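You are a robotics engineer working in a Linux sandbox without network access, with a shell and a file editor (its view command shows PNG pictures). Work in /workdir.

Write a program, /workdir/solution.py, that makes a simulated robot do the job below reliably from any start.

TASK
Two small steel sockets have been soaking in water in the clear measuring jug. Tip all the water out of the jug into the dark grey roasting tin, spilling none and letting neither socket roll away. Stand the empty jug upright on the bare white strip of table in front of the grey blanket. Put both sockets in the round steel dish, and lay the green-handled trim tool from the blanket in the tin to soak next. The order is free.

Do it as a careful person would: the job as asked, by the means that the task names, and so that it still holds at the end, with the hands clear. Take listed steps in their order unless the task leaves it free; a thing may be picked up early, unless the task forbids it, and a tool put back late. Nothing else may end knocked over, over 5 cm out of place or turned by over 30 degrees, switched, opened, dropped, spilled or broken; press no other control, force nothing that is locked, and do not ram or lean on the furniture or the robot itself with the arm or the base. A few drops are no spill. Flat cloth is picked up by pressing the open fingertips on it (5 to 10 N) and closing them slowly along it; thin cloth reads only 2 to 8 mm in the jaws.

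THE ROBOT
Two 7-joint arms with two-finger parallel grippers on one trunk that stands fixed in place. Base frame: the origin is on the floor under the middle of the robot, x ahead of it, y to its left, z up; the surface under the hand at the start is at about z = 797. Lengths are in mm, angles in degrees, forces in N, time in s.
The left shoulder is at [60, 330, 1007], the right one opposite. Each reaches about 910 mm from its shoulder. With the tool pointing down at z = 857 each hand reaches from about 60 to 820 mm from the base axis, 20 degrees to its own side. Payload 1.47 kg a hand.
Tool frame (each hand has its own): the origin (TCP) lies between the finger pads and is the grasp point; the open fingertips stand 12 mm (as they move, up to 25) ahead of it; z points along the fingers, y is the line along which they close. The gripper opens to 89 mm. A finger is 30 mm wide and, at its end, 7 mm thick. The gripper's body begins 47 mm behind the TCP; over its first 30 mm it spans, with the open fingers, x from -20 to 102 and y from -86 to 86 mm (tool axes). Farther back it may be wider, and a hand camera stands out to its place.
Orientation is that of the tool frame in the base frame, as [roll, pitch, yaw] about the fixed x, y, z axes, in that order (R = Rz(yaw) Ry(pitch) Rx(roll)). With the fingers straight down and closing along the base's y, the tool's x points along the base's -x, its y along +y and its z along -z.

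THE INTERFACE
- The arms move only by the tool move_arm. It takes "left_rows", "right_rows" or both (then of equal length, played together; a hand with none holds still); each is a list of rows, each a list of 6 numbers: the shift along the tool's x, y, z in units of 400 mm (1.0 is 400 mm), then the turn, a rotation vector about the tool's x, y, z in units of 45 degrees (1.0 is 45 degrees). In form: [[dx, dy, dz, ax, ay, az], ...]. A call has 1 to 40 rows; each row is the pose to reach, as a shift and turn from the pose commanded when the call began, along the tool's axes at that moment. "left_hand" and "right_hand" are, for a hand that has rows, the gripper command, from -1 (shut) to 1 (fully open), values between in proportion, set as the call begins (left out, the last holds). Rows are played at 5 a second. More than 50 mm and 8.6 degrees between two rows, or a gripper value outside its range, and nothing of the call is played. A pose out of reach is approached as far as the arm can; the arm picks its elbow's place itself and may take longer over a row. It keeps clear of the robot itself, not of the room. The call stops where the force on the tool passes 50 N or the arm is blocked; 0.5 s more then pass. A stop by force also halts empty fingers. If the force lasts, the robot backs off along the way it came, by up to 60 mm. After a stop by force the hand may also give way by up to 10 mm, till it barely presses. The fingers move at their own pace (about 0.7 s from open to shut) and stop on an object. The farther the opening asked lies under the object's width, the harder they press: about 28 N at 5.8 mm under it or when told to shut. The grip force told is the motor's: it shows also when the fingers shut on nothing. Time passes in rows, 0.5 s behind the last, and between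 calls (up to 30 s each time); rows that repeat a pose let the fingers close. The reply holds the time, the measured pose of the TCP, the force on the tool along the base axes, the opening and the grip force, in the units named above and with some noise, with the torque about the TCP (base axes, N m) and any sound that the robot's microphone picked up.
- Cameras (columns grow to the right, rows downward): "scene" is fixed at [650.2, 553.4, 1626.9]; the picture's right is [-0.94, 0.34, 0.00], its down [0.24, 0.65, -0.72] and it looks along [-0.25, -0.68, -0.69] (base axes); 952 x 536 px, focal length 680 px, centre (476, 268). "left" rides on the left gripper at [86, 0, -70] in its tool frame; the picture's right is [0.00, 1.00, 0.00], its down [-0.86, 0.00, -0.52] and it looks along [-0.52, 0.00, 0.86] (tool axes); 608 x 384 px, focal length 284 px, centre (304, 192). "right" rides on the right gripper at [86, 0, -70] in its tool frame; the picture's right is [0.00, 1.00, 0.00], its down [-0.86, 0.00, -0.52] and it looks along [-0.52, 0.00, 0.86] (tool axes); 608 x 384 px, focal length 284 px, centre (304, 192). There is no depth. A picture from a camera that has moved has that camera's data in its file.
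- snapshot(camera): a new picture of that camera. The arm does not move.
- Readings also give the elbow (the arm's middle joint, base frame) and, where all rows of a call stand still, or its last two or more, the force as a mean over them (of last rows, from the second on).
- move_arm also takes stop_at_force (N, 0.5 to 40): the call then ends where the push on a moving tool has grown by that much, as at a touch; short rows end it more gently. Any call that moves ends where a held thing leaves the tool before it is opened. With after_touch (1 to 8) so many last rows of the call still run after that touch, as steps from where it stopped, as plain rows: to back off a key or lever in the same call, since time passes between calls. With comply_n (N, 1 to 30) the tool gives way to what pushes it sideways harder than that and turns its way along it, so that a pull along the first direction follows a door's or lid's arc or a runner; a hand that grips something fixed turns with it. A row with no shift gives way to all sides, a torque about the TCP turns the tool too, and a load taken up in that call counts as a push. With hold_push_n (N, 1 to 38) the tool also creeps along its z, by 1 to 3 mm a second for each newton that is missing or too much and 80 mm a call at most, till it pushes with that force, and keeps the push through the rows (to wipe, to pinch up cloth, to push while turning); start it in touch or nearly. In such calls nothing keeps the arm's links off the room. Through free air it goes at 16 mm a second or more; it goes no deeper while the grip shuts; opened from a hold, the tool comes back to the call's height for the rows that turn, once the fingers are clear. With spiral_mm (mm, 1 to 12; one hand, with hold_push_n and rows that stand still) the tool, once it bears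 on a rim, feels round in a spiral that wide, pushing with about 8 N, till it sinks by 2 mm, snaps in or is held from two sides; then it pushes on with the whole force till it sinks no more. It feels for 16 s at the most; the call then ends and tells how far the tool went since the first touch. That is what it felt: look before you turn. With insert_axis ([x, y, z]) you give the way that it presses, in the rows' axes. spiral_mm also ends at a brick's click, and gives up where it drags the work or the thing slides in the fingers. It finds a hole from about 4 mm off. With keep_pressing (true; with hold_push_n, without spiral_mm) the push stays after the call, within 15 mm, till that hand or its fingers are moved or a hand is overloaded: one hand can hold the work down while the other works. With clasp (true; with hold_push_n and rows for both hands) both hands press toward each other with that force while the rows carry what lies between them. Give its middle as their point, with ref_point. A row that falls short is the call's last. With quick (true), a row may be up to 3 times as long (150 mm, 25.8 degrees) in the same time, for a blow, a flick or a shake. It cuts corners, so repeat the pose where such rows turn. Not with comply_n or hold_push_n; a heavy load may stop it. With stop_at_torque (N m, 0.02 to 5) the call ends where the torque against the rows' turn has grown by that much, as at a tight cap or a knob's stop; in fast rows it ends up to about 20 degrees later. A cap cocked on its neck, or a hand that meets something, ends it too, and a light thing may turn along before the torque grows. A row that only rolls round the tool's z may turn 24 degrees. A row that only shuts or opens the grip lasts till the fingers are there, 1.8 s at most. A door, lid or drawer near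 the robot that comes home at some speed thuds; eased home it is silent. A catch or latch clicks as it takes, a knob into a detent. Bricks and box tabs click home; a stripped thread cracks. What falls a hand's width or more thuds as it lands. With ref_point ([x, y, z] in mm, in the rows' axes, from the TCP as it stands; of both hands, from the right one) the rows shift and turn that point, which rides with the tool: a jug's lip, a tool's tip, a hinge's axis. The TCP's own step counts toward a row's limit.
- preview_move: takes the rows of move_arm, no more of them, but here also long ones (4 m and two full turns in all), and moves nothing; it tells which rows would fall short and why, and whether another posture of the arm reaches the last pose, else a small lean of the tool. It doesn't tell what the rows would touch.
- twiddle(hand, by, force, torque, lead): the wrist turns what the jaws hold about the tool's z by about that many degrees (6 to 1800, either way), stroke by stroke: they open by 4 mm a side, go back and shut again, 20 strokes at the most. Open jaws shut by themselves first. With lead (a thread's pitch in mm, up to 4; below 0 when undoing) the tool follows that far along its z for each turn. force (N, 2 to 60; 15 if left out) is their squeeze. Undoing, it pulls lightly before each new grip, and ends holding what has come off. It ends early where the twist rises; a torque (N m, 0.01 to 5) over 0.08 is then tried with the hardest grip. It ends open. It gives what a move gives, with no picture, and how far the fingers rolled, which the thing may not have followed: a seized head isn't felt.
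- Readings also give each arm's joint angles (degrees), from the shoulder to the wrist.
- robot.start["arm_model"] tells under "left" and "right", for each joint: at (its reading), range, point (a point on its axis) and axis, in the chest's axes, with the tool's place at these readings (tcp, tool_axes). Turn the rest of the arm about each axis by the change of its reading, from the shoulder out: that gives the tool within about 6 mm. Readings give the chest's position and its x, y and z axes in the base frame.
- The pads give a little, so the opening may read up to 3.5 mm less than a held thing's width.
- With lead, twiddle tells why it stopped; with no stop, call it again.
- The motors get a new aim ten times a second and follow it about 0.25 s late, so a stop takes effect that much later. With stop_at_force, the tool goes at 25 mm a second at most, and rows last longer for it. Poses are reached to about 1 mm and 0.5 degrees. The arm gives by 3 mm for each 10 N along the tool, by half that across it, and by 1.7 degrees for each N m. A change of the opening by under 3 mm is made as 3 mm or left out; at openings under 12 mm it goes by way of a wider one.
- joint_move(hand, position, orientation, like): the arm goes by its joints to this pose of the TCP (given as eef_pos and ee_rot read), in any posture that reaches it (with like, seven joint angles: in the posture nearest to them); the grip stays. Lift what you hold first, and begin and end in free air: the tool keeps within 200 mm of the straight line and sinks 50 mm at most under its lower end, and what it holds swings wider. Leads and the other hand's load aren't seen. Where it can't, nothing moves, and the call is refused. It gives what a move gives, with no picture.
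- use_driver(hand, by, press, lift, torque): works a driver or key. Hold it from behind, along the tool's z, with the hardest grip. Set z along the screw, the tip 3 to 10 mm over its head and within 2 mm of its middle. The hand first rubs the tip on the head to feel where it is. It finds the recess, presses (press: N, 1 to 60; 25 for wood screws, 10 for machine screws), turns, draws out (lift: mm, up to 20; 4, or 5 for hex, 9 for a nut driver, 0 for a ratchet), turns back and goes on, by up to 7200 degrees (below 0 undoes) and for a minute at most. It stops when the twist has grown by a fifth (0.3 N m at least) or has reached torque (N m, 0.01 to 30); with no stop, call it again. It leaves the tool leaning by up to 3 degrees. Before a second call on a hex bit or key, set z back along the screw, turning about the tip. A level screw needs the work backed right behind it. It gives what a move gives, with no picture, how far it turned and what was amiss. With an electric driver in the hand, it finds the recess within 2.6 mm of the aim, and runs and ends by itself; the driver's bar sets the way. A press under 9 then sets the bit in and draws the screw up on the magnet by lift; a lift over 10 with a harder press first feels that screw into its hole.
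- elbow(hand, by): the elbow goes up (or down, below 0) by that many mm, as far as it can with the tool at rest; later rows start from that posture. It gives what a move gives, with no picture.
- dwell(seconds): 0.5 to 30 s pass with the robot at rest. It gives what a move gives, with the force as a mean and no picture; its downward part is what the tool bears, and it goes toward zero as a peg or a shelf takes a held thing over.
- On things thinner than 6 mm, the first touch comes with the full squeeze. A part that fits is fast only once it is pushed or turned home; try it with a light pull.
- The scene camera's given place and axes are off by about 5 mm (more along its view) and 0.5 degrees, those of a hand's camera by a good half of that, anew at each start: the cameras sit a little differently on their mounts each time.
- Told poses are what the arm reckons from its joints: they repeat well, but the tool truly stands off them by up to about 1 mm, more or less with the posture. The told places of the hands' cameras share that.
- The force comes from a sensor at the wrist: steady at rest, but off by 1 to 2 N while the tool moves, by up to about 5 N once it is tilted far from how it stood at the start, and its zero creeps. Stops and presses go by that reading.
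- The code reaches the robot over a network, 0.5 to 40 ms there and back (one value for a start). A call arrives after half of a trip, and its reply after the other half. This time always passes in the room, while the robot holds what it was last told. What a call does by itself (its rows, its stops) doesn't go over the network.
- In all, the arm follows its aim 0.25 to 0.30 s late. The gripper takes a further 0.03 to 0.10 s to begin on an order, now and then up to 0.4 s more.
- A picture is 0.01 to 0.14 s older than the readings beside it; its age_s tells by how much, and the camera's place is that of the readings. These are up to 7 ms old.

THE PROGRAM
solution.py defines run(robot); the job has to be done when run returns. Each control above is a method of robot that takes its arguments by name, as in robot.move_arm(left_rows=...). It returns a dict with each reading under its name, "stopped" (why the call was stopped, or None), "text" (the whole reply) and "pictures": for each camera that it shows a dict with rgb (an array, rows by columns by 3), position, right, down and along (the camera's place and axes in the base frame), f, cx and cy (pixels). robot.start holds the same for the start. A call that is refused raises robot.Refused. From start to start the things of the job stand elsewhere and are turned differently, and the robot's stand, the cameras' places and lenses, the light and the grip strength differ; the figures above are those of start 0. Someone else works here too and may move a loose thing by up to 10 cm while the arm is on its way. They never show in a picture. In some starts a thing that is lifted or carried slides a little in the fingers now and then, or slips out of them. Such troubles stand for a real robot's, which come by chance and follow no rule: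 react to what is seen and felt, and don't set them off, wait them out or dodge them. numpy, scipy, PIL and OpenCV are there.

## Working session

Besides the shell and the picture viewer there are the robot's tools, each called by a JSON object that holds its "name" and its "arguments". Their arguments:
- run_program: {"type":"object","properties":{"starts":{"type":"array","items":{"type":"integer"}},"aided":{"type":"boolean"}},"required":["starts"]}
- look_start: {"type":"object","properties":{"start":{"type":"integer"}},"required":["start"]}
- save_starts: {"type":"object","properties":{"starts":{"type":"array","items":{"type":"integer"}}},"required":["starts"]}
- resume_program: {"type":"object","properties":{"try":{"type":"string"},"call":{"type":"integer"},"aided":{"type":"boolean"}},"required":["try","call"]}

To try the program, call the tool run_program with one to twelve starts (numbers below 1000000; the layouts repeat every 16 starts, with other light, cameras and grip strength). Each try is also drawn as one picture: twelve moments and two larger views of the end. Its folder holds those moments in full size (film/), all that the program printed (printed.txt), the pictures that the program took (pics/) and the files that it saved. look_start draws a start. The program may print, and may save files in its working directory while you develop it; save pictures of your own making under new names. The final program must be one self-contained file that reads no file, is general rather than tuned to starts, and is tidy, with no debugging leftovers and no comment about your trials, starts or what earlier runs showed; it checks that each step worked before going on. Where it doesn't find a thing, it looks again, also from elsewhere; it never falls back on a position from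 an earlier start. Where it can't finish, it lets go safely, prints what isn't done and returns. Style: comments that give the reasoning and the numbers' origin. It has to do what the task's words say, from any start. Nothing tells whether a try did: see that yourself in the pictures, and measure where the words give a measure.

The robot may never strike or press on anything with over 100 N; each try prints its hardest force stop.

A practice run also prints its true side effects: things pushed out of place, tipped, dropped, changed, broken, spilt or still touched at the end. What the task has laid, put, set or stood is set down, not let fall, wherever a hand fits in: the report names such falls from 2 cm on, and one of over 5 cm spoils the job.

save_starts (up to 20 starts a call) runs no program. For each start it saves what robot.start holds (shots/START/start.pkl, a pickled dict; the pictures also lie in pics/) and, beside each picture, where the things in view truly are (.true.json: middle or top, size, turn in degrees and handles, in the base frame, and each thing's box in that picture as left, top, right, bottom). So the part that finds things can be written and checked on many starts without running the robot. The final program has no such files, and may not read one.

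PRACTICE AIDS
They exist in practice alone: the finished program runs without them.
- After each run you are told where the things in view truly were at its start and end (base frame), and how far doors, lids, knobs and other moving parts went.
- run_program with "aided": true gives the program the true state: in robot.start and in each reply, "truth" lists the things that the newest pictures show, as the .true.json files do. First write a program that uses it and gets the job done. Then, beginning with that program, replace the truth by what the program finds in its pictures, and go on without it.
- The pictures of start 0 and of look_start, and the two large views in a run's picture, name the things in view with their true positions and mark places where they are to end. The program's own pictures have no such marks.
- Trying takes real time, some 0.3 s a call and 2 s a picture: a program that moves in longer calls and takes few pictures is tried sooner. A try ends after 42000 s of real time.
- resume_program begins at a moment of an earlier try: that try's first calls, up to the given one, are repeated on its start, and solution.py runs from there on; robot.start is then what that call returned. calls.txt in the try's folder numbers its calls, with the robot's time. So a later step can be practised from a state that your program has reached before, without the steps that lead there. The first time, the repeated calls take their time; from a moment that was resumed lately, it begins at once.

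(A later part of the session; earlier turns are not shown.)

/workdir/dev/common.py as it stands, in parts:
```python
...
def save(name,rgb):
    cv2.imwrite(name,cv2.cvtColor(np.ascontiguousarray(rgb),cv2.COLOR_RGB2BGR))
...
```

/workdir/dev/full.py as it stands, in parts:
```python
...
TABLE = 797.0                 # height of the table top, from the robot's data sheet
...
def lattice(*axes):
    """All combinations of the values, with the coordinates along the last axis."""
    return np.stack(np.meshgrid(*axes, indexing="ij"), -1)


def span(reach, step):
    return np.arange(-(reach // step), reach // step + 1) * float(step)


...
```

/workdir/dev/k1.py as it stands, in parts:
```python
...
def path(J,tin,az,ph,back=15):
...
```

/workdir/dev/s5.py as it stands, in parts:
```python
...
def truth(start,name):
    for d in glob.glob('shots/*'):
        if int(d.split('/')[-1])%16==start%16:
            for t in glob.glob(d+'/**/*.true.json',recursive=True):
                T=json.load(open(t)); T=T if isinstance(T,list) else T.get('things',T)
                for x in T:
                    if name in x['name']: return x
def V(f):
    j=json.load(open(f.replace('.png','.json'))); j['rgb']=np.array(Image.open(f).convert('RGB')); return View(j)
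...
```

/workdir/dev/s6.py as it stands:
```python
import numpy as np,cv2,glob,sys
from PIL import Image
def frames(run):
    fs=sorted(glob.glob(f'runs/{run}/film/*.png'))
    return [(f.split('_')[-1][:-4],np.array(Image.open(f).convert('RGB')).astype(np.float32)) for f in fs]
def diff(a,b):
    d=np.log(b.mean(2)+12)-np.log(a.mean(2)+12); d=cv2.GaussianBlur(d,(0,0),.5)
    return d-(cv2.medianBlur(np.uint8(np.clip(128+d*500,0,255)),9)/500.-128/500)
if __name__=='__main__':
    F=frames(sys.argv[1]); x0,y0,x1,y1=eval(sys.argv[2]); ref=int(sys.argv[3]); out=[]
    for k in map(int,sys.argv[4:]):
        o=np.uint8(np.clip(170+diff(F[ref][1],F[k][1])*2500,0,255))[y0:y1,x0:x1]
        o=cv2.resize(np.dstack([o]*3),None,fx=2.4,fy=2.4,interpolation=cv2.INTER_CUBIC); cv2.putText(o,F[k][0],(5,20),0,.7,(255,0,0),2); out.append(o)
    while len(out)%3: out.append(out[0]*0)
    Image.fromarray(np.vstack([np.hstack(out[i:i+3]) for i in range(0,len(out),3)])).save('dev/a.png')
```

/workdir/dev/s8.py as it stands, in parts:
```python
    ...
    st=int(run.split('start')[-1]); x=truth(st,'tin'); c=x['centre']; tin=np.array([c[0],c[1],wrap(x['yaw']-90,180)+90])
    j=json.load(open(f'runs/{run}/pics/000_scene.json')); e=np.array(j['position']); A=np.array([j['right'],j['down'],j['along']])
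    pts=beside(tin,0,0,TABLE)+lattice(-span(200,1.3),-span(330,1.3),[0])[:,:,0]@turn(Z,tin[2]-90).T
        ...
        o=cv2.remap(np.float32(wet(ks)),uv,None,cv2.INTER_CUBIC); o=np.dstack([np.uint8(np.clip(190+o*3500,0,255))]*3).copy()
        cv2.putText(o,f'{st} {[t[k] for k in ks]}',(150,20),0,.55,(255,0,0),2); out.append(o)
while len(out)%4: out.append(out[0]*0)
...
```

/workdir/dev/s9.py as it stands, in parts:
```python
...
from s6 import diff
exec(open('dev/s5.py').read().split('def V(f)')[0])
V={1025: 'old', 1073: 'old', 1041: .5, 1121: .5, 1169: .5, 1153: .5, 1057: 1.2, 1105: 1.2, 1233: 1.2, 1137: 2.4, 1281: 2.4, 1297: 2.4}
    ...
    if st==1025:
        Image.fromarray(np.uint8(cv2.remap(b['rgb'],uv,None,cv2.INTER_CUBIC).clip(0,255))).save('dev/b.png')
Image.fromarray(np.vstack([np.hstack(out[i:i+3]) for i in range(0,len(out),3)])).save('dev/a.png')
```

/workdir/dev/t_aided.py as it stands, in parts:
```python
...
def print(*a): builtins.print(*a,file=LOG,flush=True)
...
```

```bash
cd /workdir; for s in 256 257 258 259 260 261; do ls -la --time-style=full-iso runs/025_start$s/film.png; done; ls runs/025_start256 runs/025_start256/film; ls runs/025_start256/pics | grep -v json | tr '\n' ' '; cat runs/025_start256/calls.txt | tr '\n' ';'
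```

```text
-rw-r--r-- 1 agent agent 1681793 1970-01-01 00:00:00.000000000 +0000 runs/025_start256/film.png
-rw-r--r-- 1 agent agent 1621548 1970-01-01 00:00:00.000000000 +0000 runs/025_start257/film.png
-rw-r--r-- 1 agent agent 1602333 1970-01-01 00:00:00.000000000 +0000 runs/025_start258/film.png
-rw-r--r-- 1 agent agent 1794948 1970-01-01 00:00:00.000000000 +0000 runs/025_start259/film.png
-rw-r--r-- 1 agent agent 1564181 1970-01-01 00:00:00.000000000 +0000 runs/025_start260/film.png
-rw-r--r-- 1 agent agent 1659520 1970-01-01 00:00:00.000000000 +0000 runs/025_start261/film.png
runs/025_start256:
calls.txt
film
film.png
pics
printed.txt
solution.py

runs/025_start256/film:
00_0s.png
01_33s.png
02_52s.png
03_73s.png
04_96s.png
05_113s.png
06_126s.png
07_149s.png
08_176s.png
09_210s.png
10_237s.png
11_274s.png
000_left.png 000_right.png 000_scene.png 005_right.png 007_right.png 010_right.png 013_right.png 015_right.png 018_right.png 021_right.png 028_right.png 050_right.png 052_right.png 056_right.png 058_right.png 062_right.png 065_right.png 069_right.png 076_right.png 083_right.png 086_right.png 089_right.png 093_right.png 096_right.png 099_right.png 102_right.png 105_right.png 109_right.png 115_right.png 123_right.png 126_right.png 129_right.png 133_right.png 136_right.png 138_right.png 142_right.png 145_right.png 147_right.png 149_right.png 151_right.png 157_right.png 165_right.png 167_right.png 170_right.png 172_right.png 175_right.png 177_right.png 1 3.0 s joint_move;2 7.2 s joint_move;3 8.4 s move_arm;4 8.4 s snapshot;5 11.1 s move_arm;6 11.1 s snapshot;7 14.3 s move_arm;8 14.3 s snapshot;9 33.2 s move_arm;10 33.3 s snapshot;11 37.3 s move_arm;12 37.3 s snapshot;13 42.8 s move_arm;14 42.8 s snapshot;15 45.4 s move_arm;16 46.7 s dwell;17 46.7 s snapshot;18 51.6 s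 move_arm;19 53.3 s move_arm;20 55.3 s move_arm;21 60.1 s move_arm;22 60.1 s snapshot;23 65.9 s move_arm;24 72.6 s move_arm;25 81.2 s move_arm;26 81.9 s move_arm;27 84.4 s dwell;28 89.8 s move_arm;29 91.2 s dwell;30 95.7 s move_arm;31 97.2 s move_arm;32 101.3 s move_arm;33 103.1 s move_arm;34 104.6 s move_arm;35 105.8 s move_arm;36 107.5 s move_arm;37 107.5 s snapshot;38 112.1 s move_arm;39 112.1 s snapshot;40 113.4 s move_arm;41 115.9 s move_arm;42 115.9 s snapshot;43 118.3 s move_arm;44 118.3 s snapshot;45 119.7 s move_arm;46 121.7 s move_arm;47 121.7 s snapshot;48 122.9 s move_arm;49 124.6 s move_arm;50 124.6 s snapshot;51 126.1 s move_arm;52 128.7 s move_arm;53 128.7 s snapshot;54 133.0 s move_arm;55 134.7 s move_arm;56 136.7 s move_arm;57 140.6 s move_arm;58 140.6 s snapshot;59 142.0 s move_arm;60 143.6 s move_arm;61 144.9 s move_arm;62 147.3 s joint_move;63 148.7 s move_arm;64 148.7 s snapshot;65 149.9 s move_arm;66 151.9 s move_arm;67 151.9 s snapshot;68 153.1 s move_arm;69 155.2 s move_arm;70 155.2 s snapshot;71 156.6 s move_arm;72 158.4 s move_arm;73 158.4 s snapshot;74 159.9 s move_arm;75 162.8 s move_arm;76 162.8 s snapshot;77 165.2 s move_arm;78 165.2 s snapshot;79 166.6 s move_arm;80 168.6 s move_arm;81 168.6 s snapshot;82 169.8 s move_arm;83 171.5 s move_arm;84 171.5 s snapshot;85 173.0 s move_arm;86 176.2 s move_arm;87 176.2 s snapshot;88 180.6 s move_arm;89 182.3 s move_arm;90 184.2 s move_arm;91 188.4 s move_arm;92 188.4 s snapshot;93 189.7 s move_arm;94 194.3 s move_arm;95 195.9 s move_arm;96 197.6 s move_arm;97 199.2 s move_arm;98 201.7 s move_arm;99 201.7 s snapshot;100 203.0 s move_arm;101 204.9 s move_arm;102 204.9 s snapshot;103 206.2 s move_arm;104 208.3 s move_arm;105 208.3 s snapshot;106 209.7 s move_arm;107 211.5 s move_arm;108 211.5 s snapshot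;109 212.9 s move_arm;110 215.9 s move_arm;111 215.9 s snapshot;112 218.2 s move_arm;113 218.2 s snapshot;114 219.6 s move_arm;115 221.6 s move_arm;116 221.6 s snapshot;117 222.8 s move_arm;118 224.6 s move_arm;119 224.6 s snapshot;120 226.1 s move_arm;121 226.1 s snapshot;122 229.5 s move_arm;123 229.6 s snapshot;124 232.5 s move_arm;125 232.5 s snapshot;126 236.8 s move_arm;127 238.3 s move_arm;128 240.7 s move_arm;129 244.1 s move_arm;130 244.1 s snapshot;131 245.8 s move_arm;132 250.2 s move_arm;133 251.7 s move_arm;134 253.2 s move_arm;135 254.8 s move_arm;136 258.6 s move_arm;137 258.6 s snapshot;138 260.6 s move_arm;139 260.6 s snapshot;140 263.5 s move_arm;141 263.5 s snapshot;142 268.3 s move_arm;143 268.3 s snapshot;144 269.6 s move_arm;145 272.1 s move_arm;146 272.1 s snapshot;147 274.2 s move_arm;148 274.2 s snapshot;
```

View /workdir/runs/025_start256/film.png

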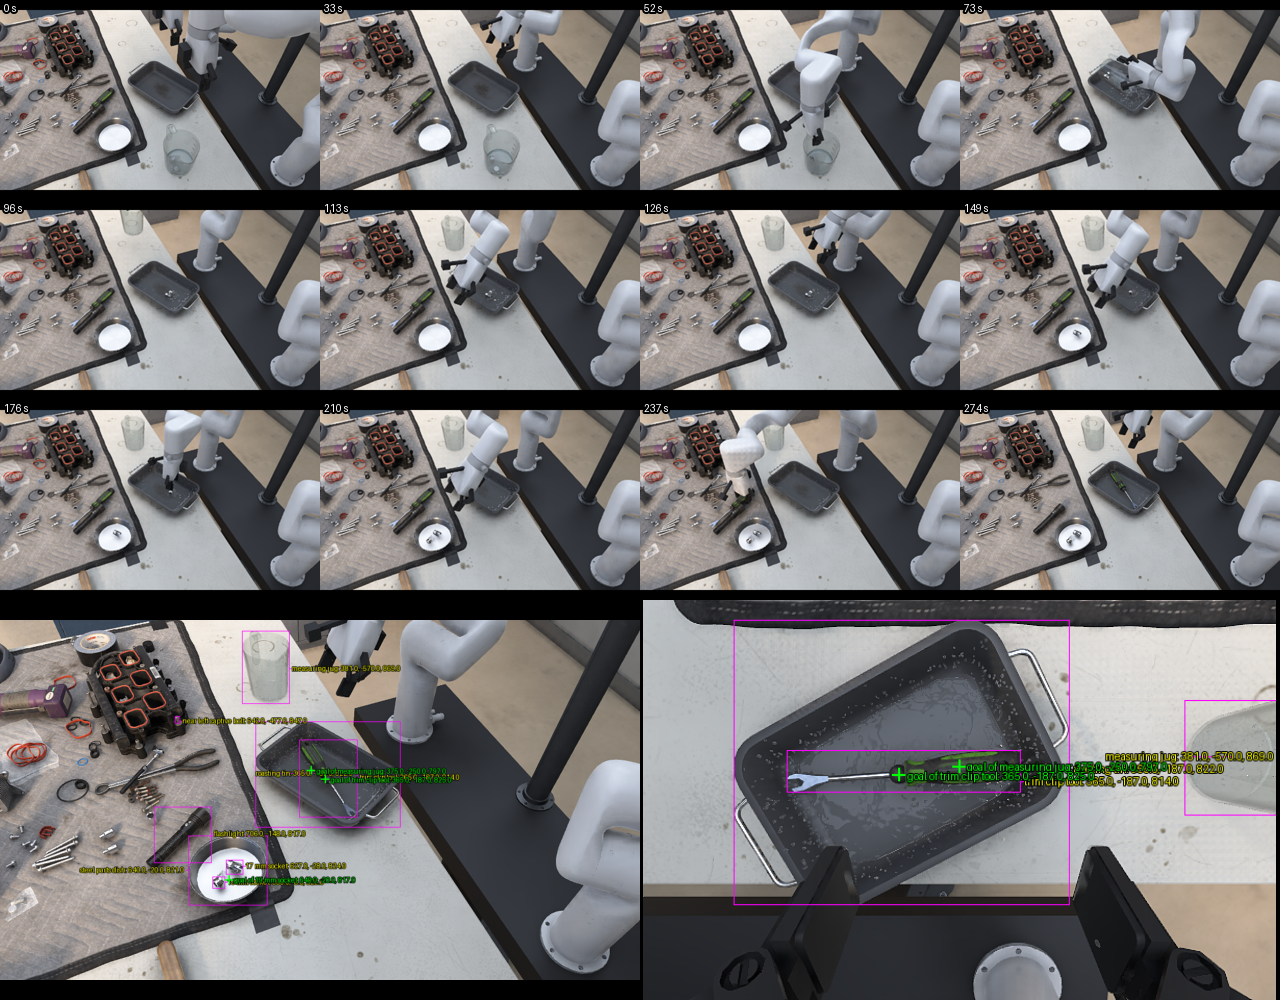

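```bash
cd /workdir; cat > dev/s10.py <<'E'
import sys; sys.path.insert(0,'dev')
from s6 import *
run=sys.argv[1]; F=frames(run); x0,y0,x1,y1=eval(sys.argv[2]); out=[]
for k in range(3,12):
    D=np.median([diff(F[r][1],F[k][1]) for r in (0,1,1,2)],0)
    o=np.uint8(np.clip(180+D*2500,0,255))[y0:y1,x0:x1]
    o=cv2.resize(np.dstack([o]*3),None,fx=2.,fy=2.,interpolation=cv2.INTER_CUBIC); cv2.putText(o,F[k][0],(5,20),0,.7,(255,0,0),2); out.append(o)
Image.fromarray(np.vstack([np.hstack(out[i:i+3]) for i in range(0,len(out),3)])).save('dev/a.png')
E
python3 dev/s10.py 025_start256 "(200,20,500,330)"
```

```text
(no output)
```

View /workdir/dev/a.png

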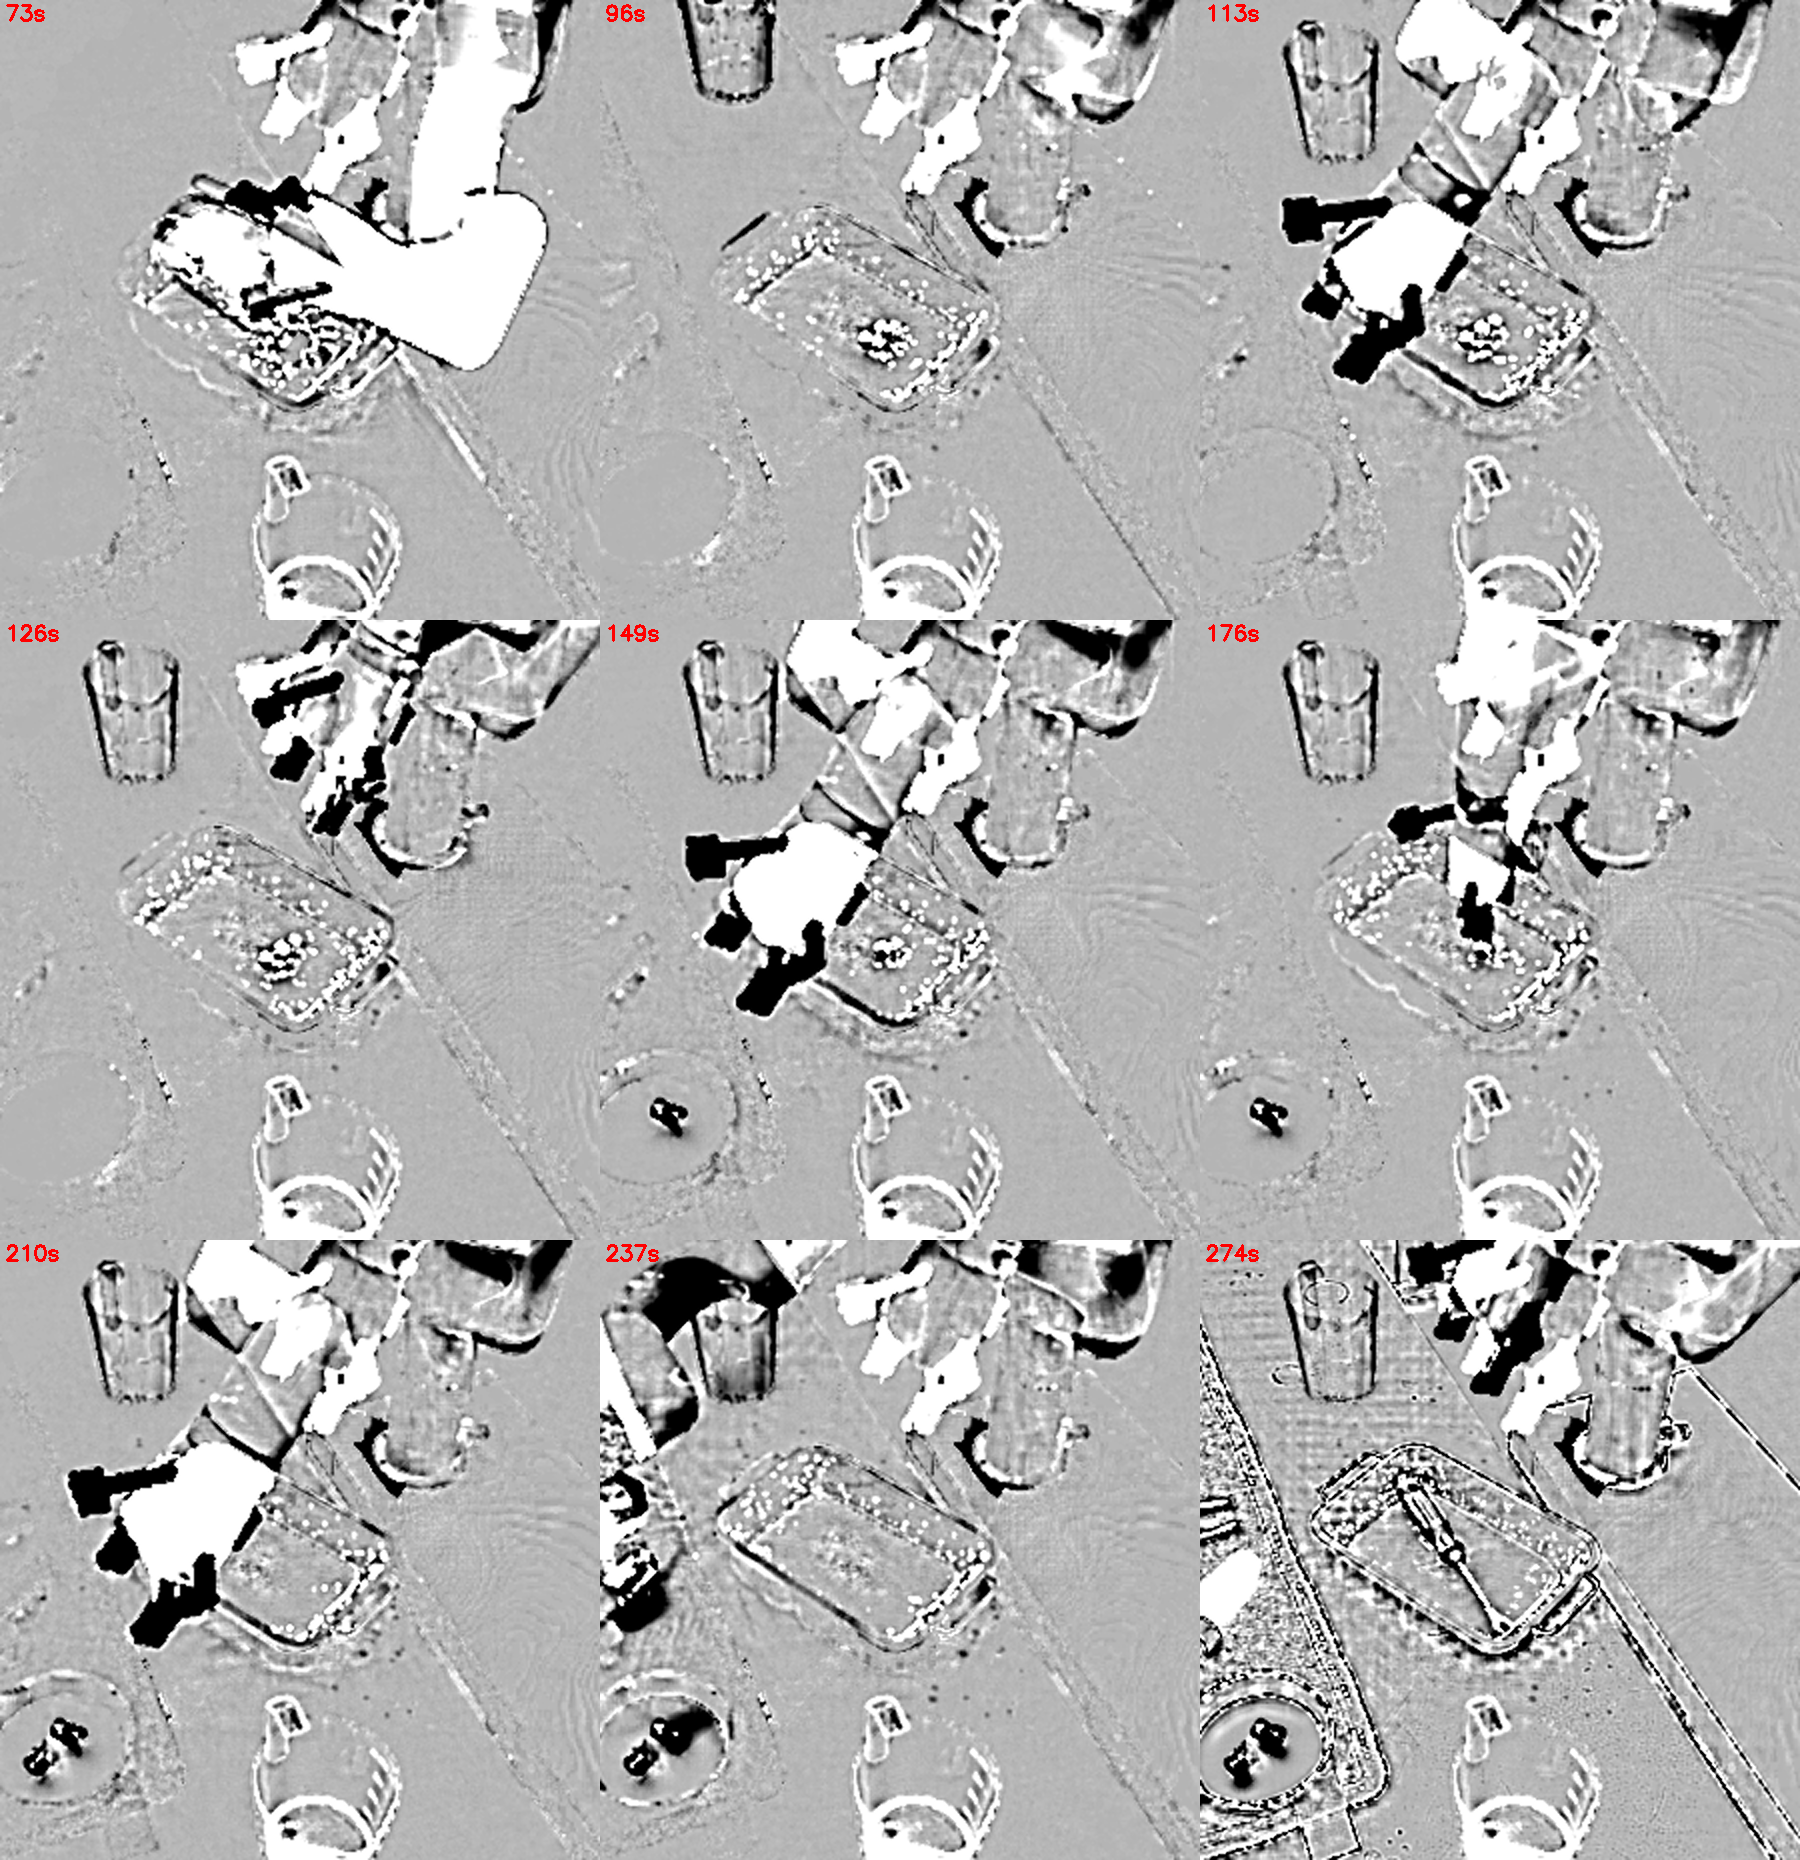

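View /workdir/runs/025_start260/film.png

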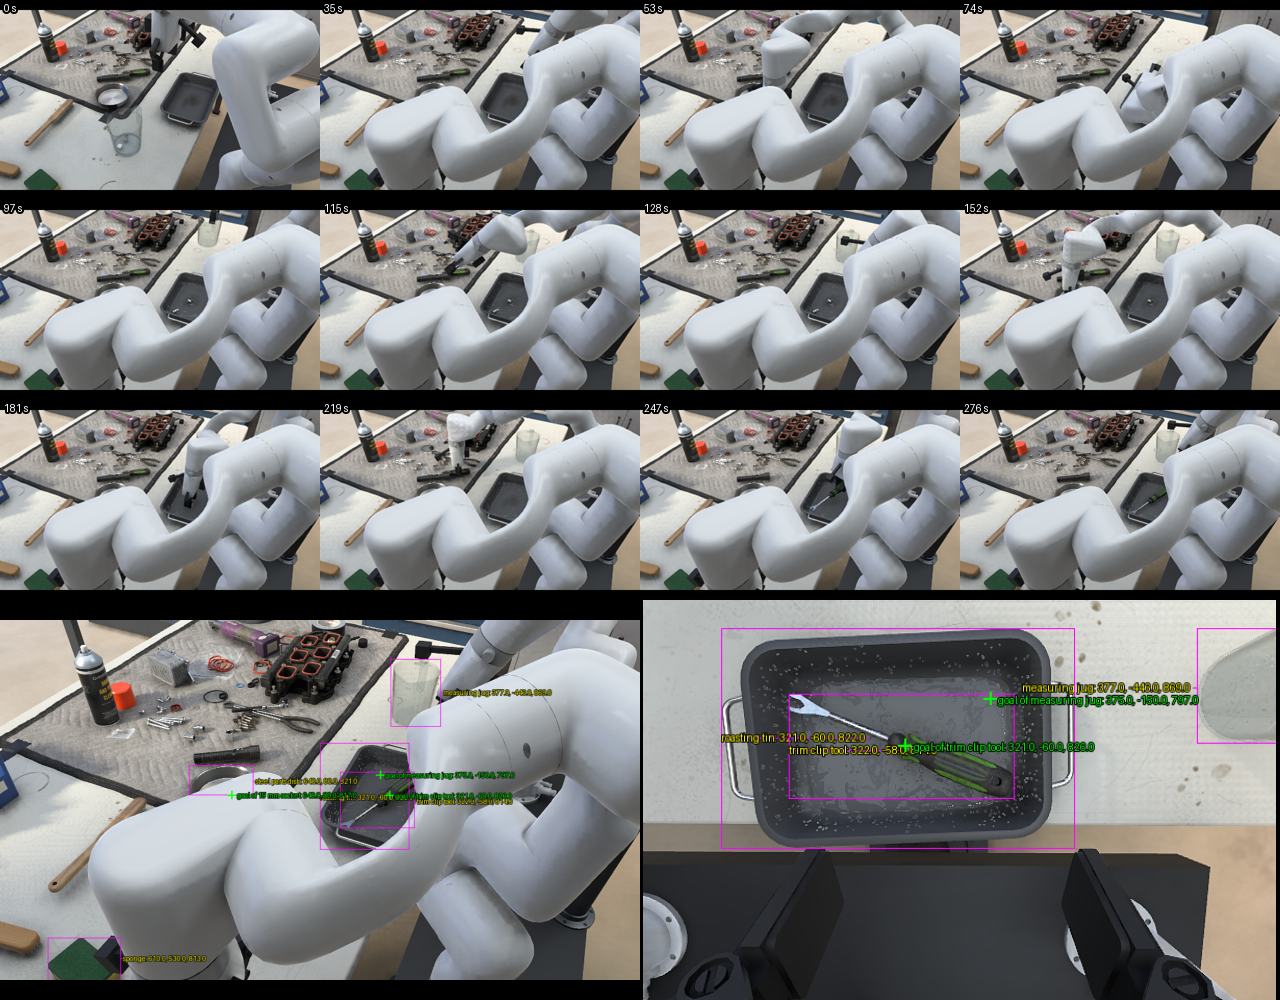

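```bash
cd /workdir; cat > dev/s11.py <<'E'
import sys,json,glob,numpy as np,cv2
from PIL import Image
def load(run,n):
    f=glob.glob(f'runs/{run}/pics/{n:03d}_*t.png')[0]
    return np.array(Image.open(f).convert('RGB')).astype(np.float32), json.load(open(f[:-4]+'.json'))
def plan(run,n,c,reach,z,cell):
    im,j=load(run,n); s=np.arange(-reach[0],reach[0],cell); t=np.arange(-reach[1],reach[1],cell)
    P=np.stack(np.meshgrid(c[0]-s,c[1]-t,[z],indexing='ij'),-1)[:,:,0]
    d=(P-np.array(j['position']))@np.array([j['right'],j['down'],j['along']]).T
    uv=np.float32(np.array([j['cx'],j['cy']])-.5+j['f']*d[...,:2]/np.maximum(d[...,2:],1))
    return cv2.remap(im,uv,None,cv2.INTER_CUBIC).clip(0,255)
def listing(run):
    for f in sorted(glob.glob(f'runs/{run}/pics/*t.json')):
        j=json.load(open(f)); e=np.array(j['position']); a=np.array(j['along']); h=e+a*(797-e[2])/a[2]
        print(f.split('/')[-1][:-5], e.round(), h[:2].round())
if __name__=='__main__': listing(sys.argv[1])
E
python3 dev/s11.py 025_start256; python3 dev/s11.py 025_start260 | tail -12
```

```text
000_left [ 296.   87. 1223.] [553.  87.]
000_right [ 274. -153. 1202.] [ 519. -153.]
005_right [ 401. -199. 1227.] [ 364. -199.]
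007_right [ 650. -100. 1228.] [ 615. -101.]
010_right [ 449.  199. 1227.] [415. 198.]
013_right [ 366. -187. 1136.] [ 328. -186.]
015_right [ 405. -568. 1228.] [ 370. -567.]
018_right [ 450.  169. 1136.] [414. 169.]
021_right [ 535.   89. 1045.] [386. 105.]
028_right [ 508. -246. 1094.] [ 342. -314.]
050_right [ 380. -556. 1137.] [ 343. -557.]
052_right [ 550.  -72. 1088.] [605. -20.]
056_right [ 366. -188. 1136.] [ 330. -188.]
058_right [ 350. -116. 1057.] [ 331. -187.]
062_right [ 416. -239. 1057.] [ 329. -187.]
065_right [ 348. -197. 1056.] [ 331. -188.]
069_right [ 442. -119.  957.] [ 349. -143.]
076_right [730.  27. 984.] [631. -25.]
083_right [ 550.  -70. 1086.] [603. -21.]
086_right [ 709.  -40. 1057.] [604. -20.]
089_right [ 569.  -40. 1056.] [603. -21.]
093_right [ 640.   -2. 1056.] [605. -20.]
096_right [ 364. -188. 1136.] [ 329. -188.]
099_right [ 350. -116. 1057.] [ 330. -187.]
102_right [ 416. -239. 1057.] [ 330. -189.]
105_right [ 349. -198. 1056.] [ 329. -187.]
109_right [ 400. -214.  956.] [ 331. -146.]
115_right [740.  32. 983.] [641. -20.]
123_right [ 549.  -70. 1086.] [603. -20.]
126_right [ 710.  -39. 1057.] [605. -20.]
129_right [ 570.  -41. 1056.] [603. -20.]
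133_right [ 640.   -0. 1058.] [606. -22.]
136_right [ 365. -187. 1136.] [ 330. -188.]
138_right [ 350. -117. 1058.] [ 329. -186.]
142_right [ 417. -240. 1057.] [ 329. -188.]
145_right [ 348. -196. 1056.] [ 329. -188.]
147_right [ 365. -189. 1138.] [ 330. -187.]
149_right [ 632. -239. 1136.] [ 597. -239.]
151_right [ 706. -191.  958.] [ 622. -242.]
157_right [ 364. -165. 1002.] [ 372. -288.]
165_right [ 366. -187. 1136.] [ 330. -186.]
167_right [ 370. -252. 1137.] [ 334. -251.]
170_right [ 381. -556. 1137.] [ 345. -556.]
172_right [ 548.  -69. 1086.] [600. -20.]
175_right [ 365. -187. 1136.] [ 330. -187.]
177_right [ 370. -251. 1137.] [ 336. -250.]
122_right [ 628. -138. 1138.] [ 593. -139.]
124_right [702. -93. 957.] [ 621. -143.]
131_right [ 320.  -61. 1136.] [285. -61.]
133_right [ 629. -138. 1138.] [ 595. -137.]
136_right [ 693. -104.  956.] [ 605. -145.]
141_right [ 329.  -40. 1003.] [ 282. -156.]
151_right [ 321.  -60. 1137.] [285. -60.]
153_right [ 297. -121. 1136.] [ 261. -121.]
155_right [ 376. -432. 1138.] [ 341. -432.]
157_right [ 549.   29. 1087.] [605.  78.]
161_right [ 322.  -61. 1137.] [285. -62.]
163_right [ 297. -117. 1136.] [ 262. -117.]
```

```bash
cd /workdir; python3 - <<'E'
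import sys; sys.path.insert(0,'dev')
from s11 import *
from s6 import diff
r='025_start256'; c=(365,-187)
ref=plan(r,13,c,(240,330),797,.85); out=[np.uint8(ref)]
for n in (56,96,136,147,165):
    o=np.uint8(np.clip(180+diff(ref,plan(r,n,c,(240,330),797,.85))*1500,0,255)); o=np.dstack([o]*3).copy(); cv2.putText(o,str(n),(5,20),0,.7,(255,0,0),2); out.append(o)
Image.fromarray(np.vstack([np.hstack(out[i:i+2]) for i in range(0,6,2)])).save('dev/a.png')
out=[np.uint8(plan(r,n,(640,-20),(100,100),813,.4)) for n in (52,93,133,172)]+[np.uint8(plan('025_start260',157,(640,80),(100,100),813,.4)),np.uint8(plan(r,170,(381,-570),(100,100),800,.4))]
Image.fromarray(np.vstack([np.hstack(out[i:i+3]) for i in range(0,6,3)])).save('dev/b.png')
E
```

```text
(no output)
```

View /workdir/dev/a.png

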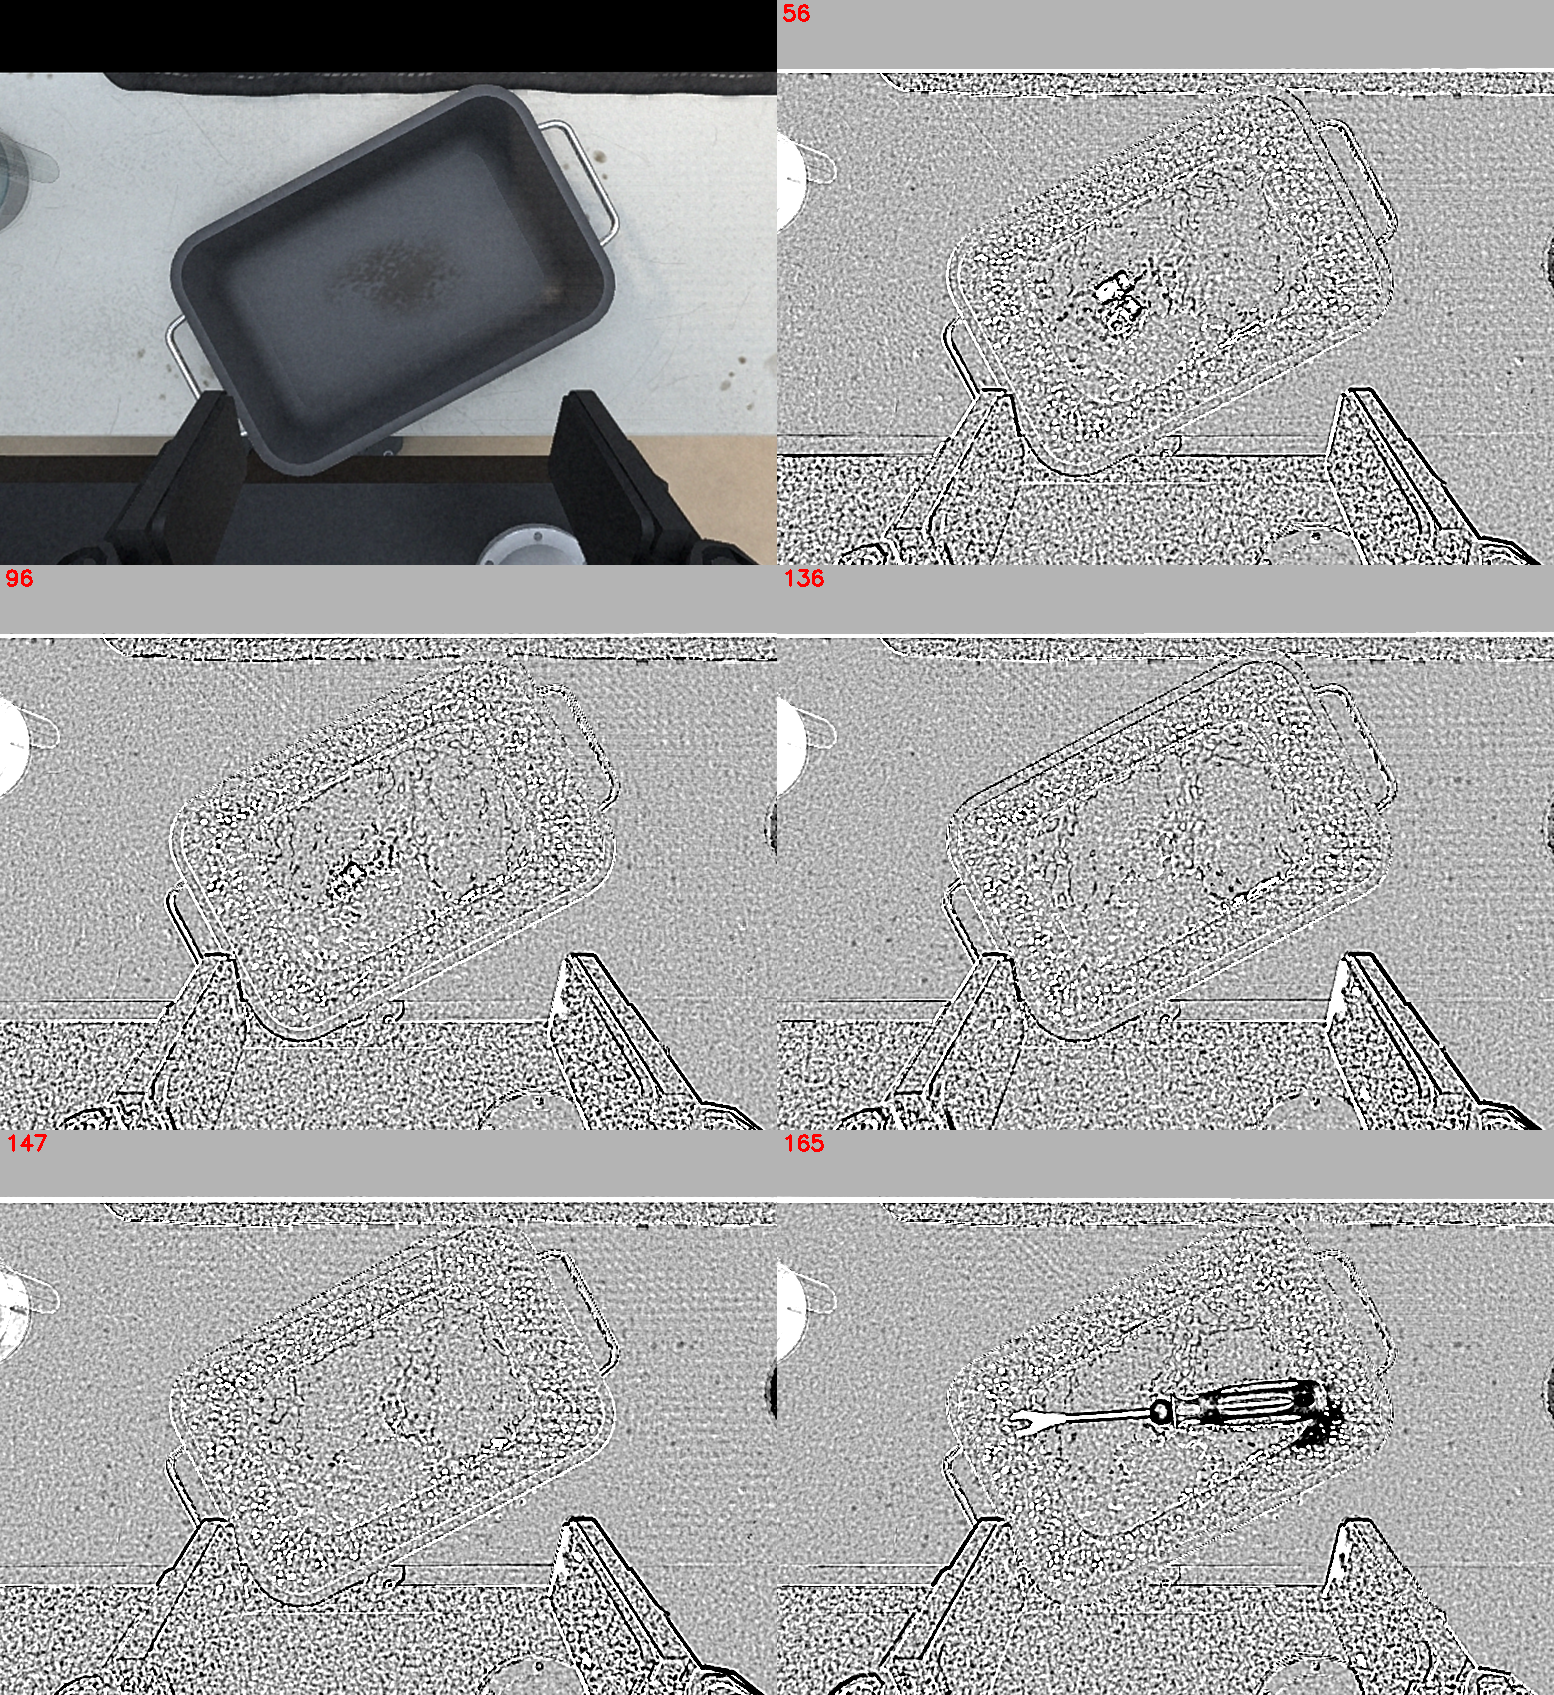

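View /workdir/dev/b.png

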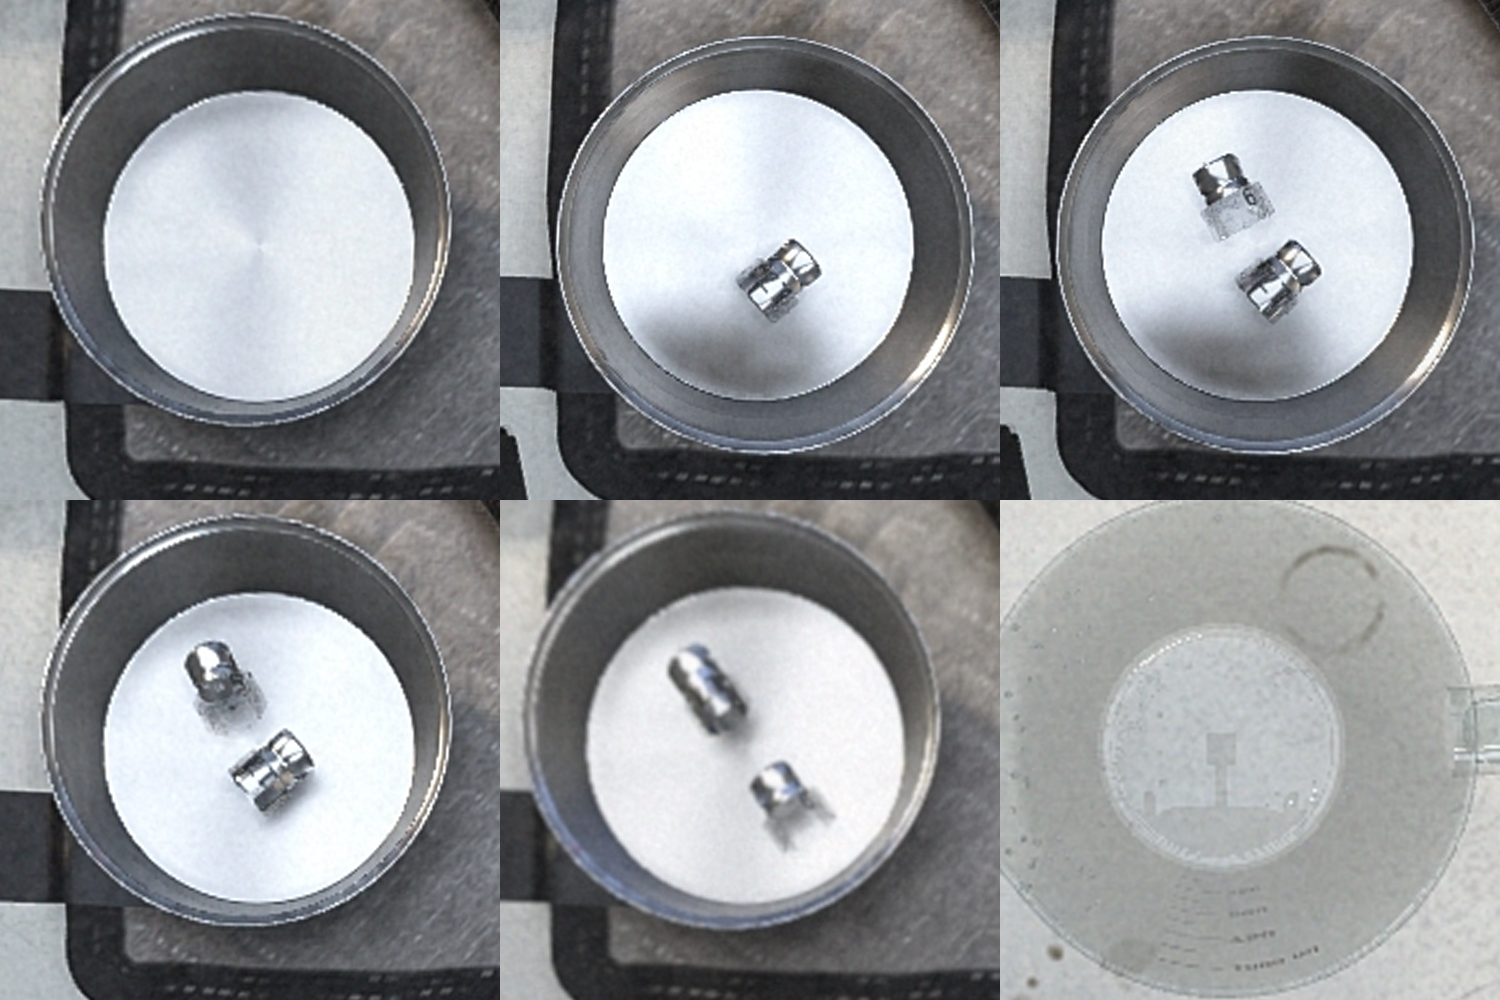

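```bash
cd /workdir; python3 - <<'E'
import sys; sys.path.insert(0,'dev')
from s11 import *
r='025_start256'; c=(365,-187); out=[]
for n in (58,99,138,62,102,142):
    o=plan(r,n,c,(150,180),815,.55); o=np.uint8(np.clip((o-25)*2.2,0,255)).copy(); cv2.putText(o,str(n),(5,20),0,.7,(255,0,0),2); out.append(o)
Image.fromarray(np.vstack([np.hstack(out[i:i+3]) for i in range(0,6,3)])).save('dev/a.png')
E
```

```text
(no output)
```

View /workdir/dev/a.png

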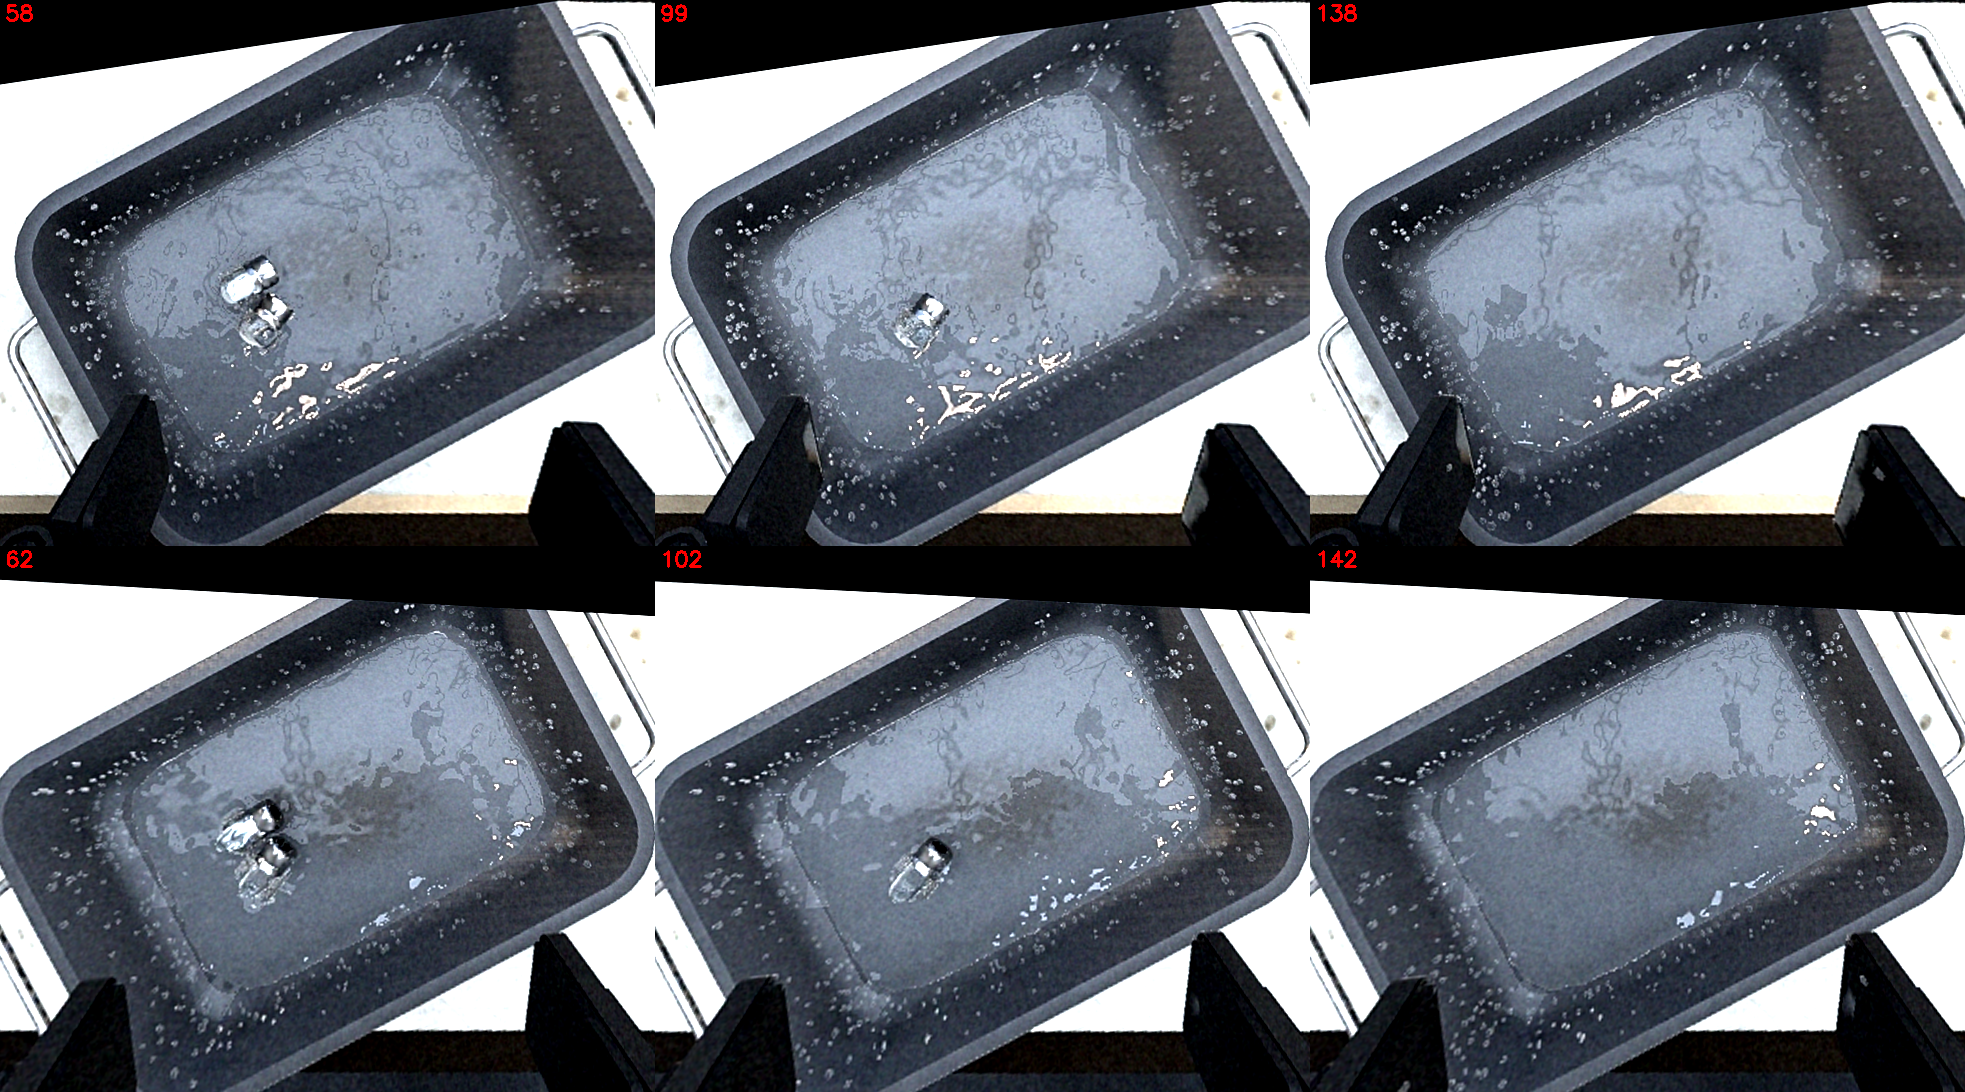

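```bash
cd /workdir; cat > dev/s12.py <<'E'
import sys,json; sys.path.insert(0,'dev')
from s6 import *
exec(open('dev/s5.py').read().split('def V(f)')[0])
out=[]
for run in sys.argv[1:]:
    st=int(run.split('start')[-1]); x=truth(st,'tin'); c=x['centre']
    j=json.load(open(f'runs/{run}/pics/000_scene.json')); e=np.array(j['position']); A=np.array([j['right'],j['down'],j['along']])
    sx=truth(st,'strip'); x0=(sx.get('centre') or sx.get('top'))[0]
    pts=np.array([x0,c[1],TABLE])+lattice(-span(165,1.3),-span(330,1.3),[0])[:,:,0]
    d=(pts-e)@A.T; uv=np.float32((np.array([j['cx'],j['cy']])+j['f']*d[...,:2]/d[...,2:])*640/952+[0,20]-.5)
    F=frames(run); t=[int(f[0][:-1]) for f in F]
    for ks in ((4,5),(6,7),(9,10)):
        D=np.array([[diff(F[a][1],F[b][1]) for a in (0,1,2)] for b in ks])
        w=np.median(D,1).max(0)
        o=cv2.remap(np.float32(w),uv,None,cv2.INTER_CUBIC); o=np.dstack([np.uint8(np.clip(200+o*5000,0,255))]*3).copy()
        cv2.putText(o,f'{st} {[t[k] for k in ks]}',(5,20),0,.55,(255,0,0),2); out.append(o)
Image.fromarray(np.vstack([np.hstack(out[i:i+3]) for i in range(0,len(out),3)])).save('dev/a.png')
E
python3 dev/s12.py 025_start256 025_start257 025_start258 025_start259 025_start260 025_start261
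```

```text
(no output)
```

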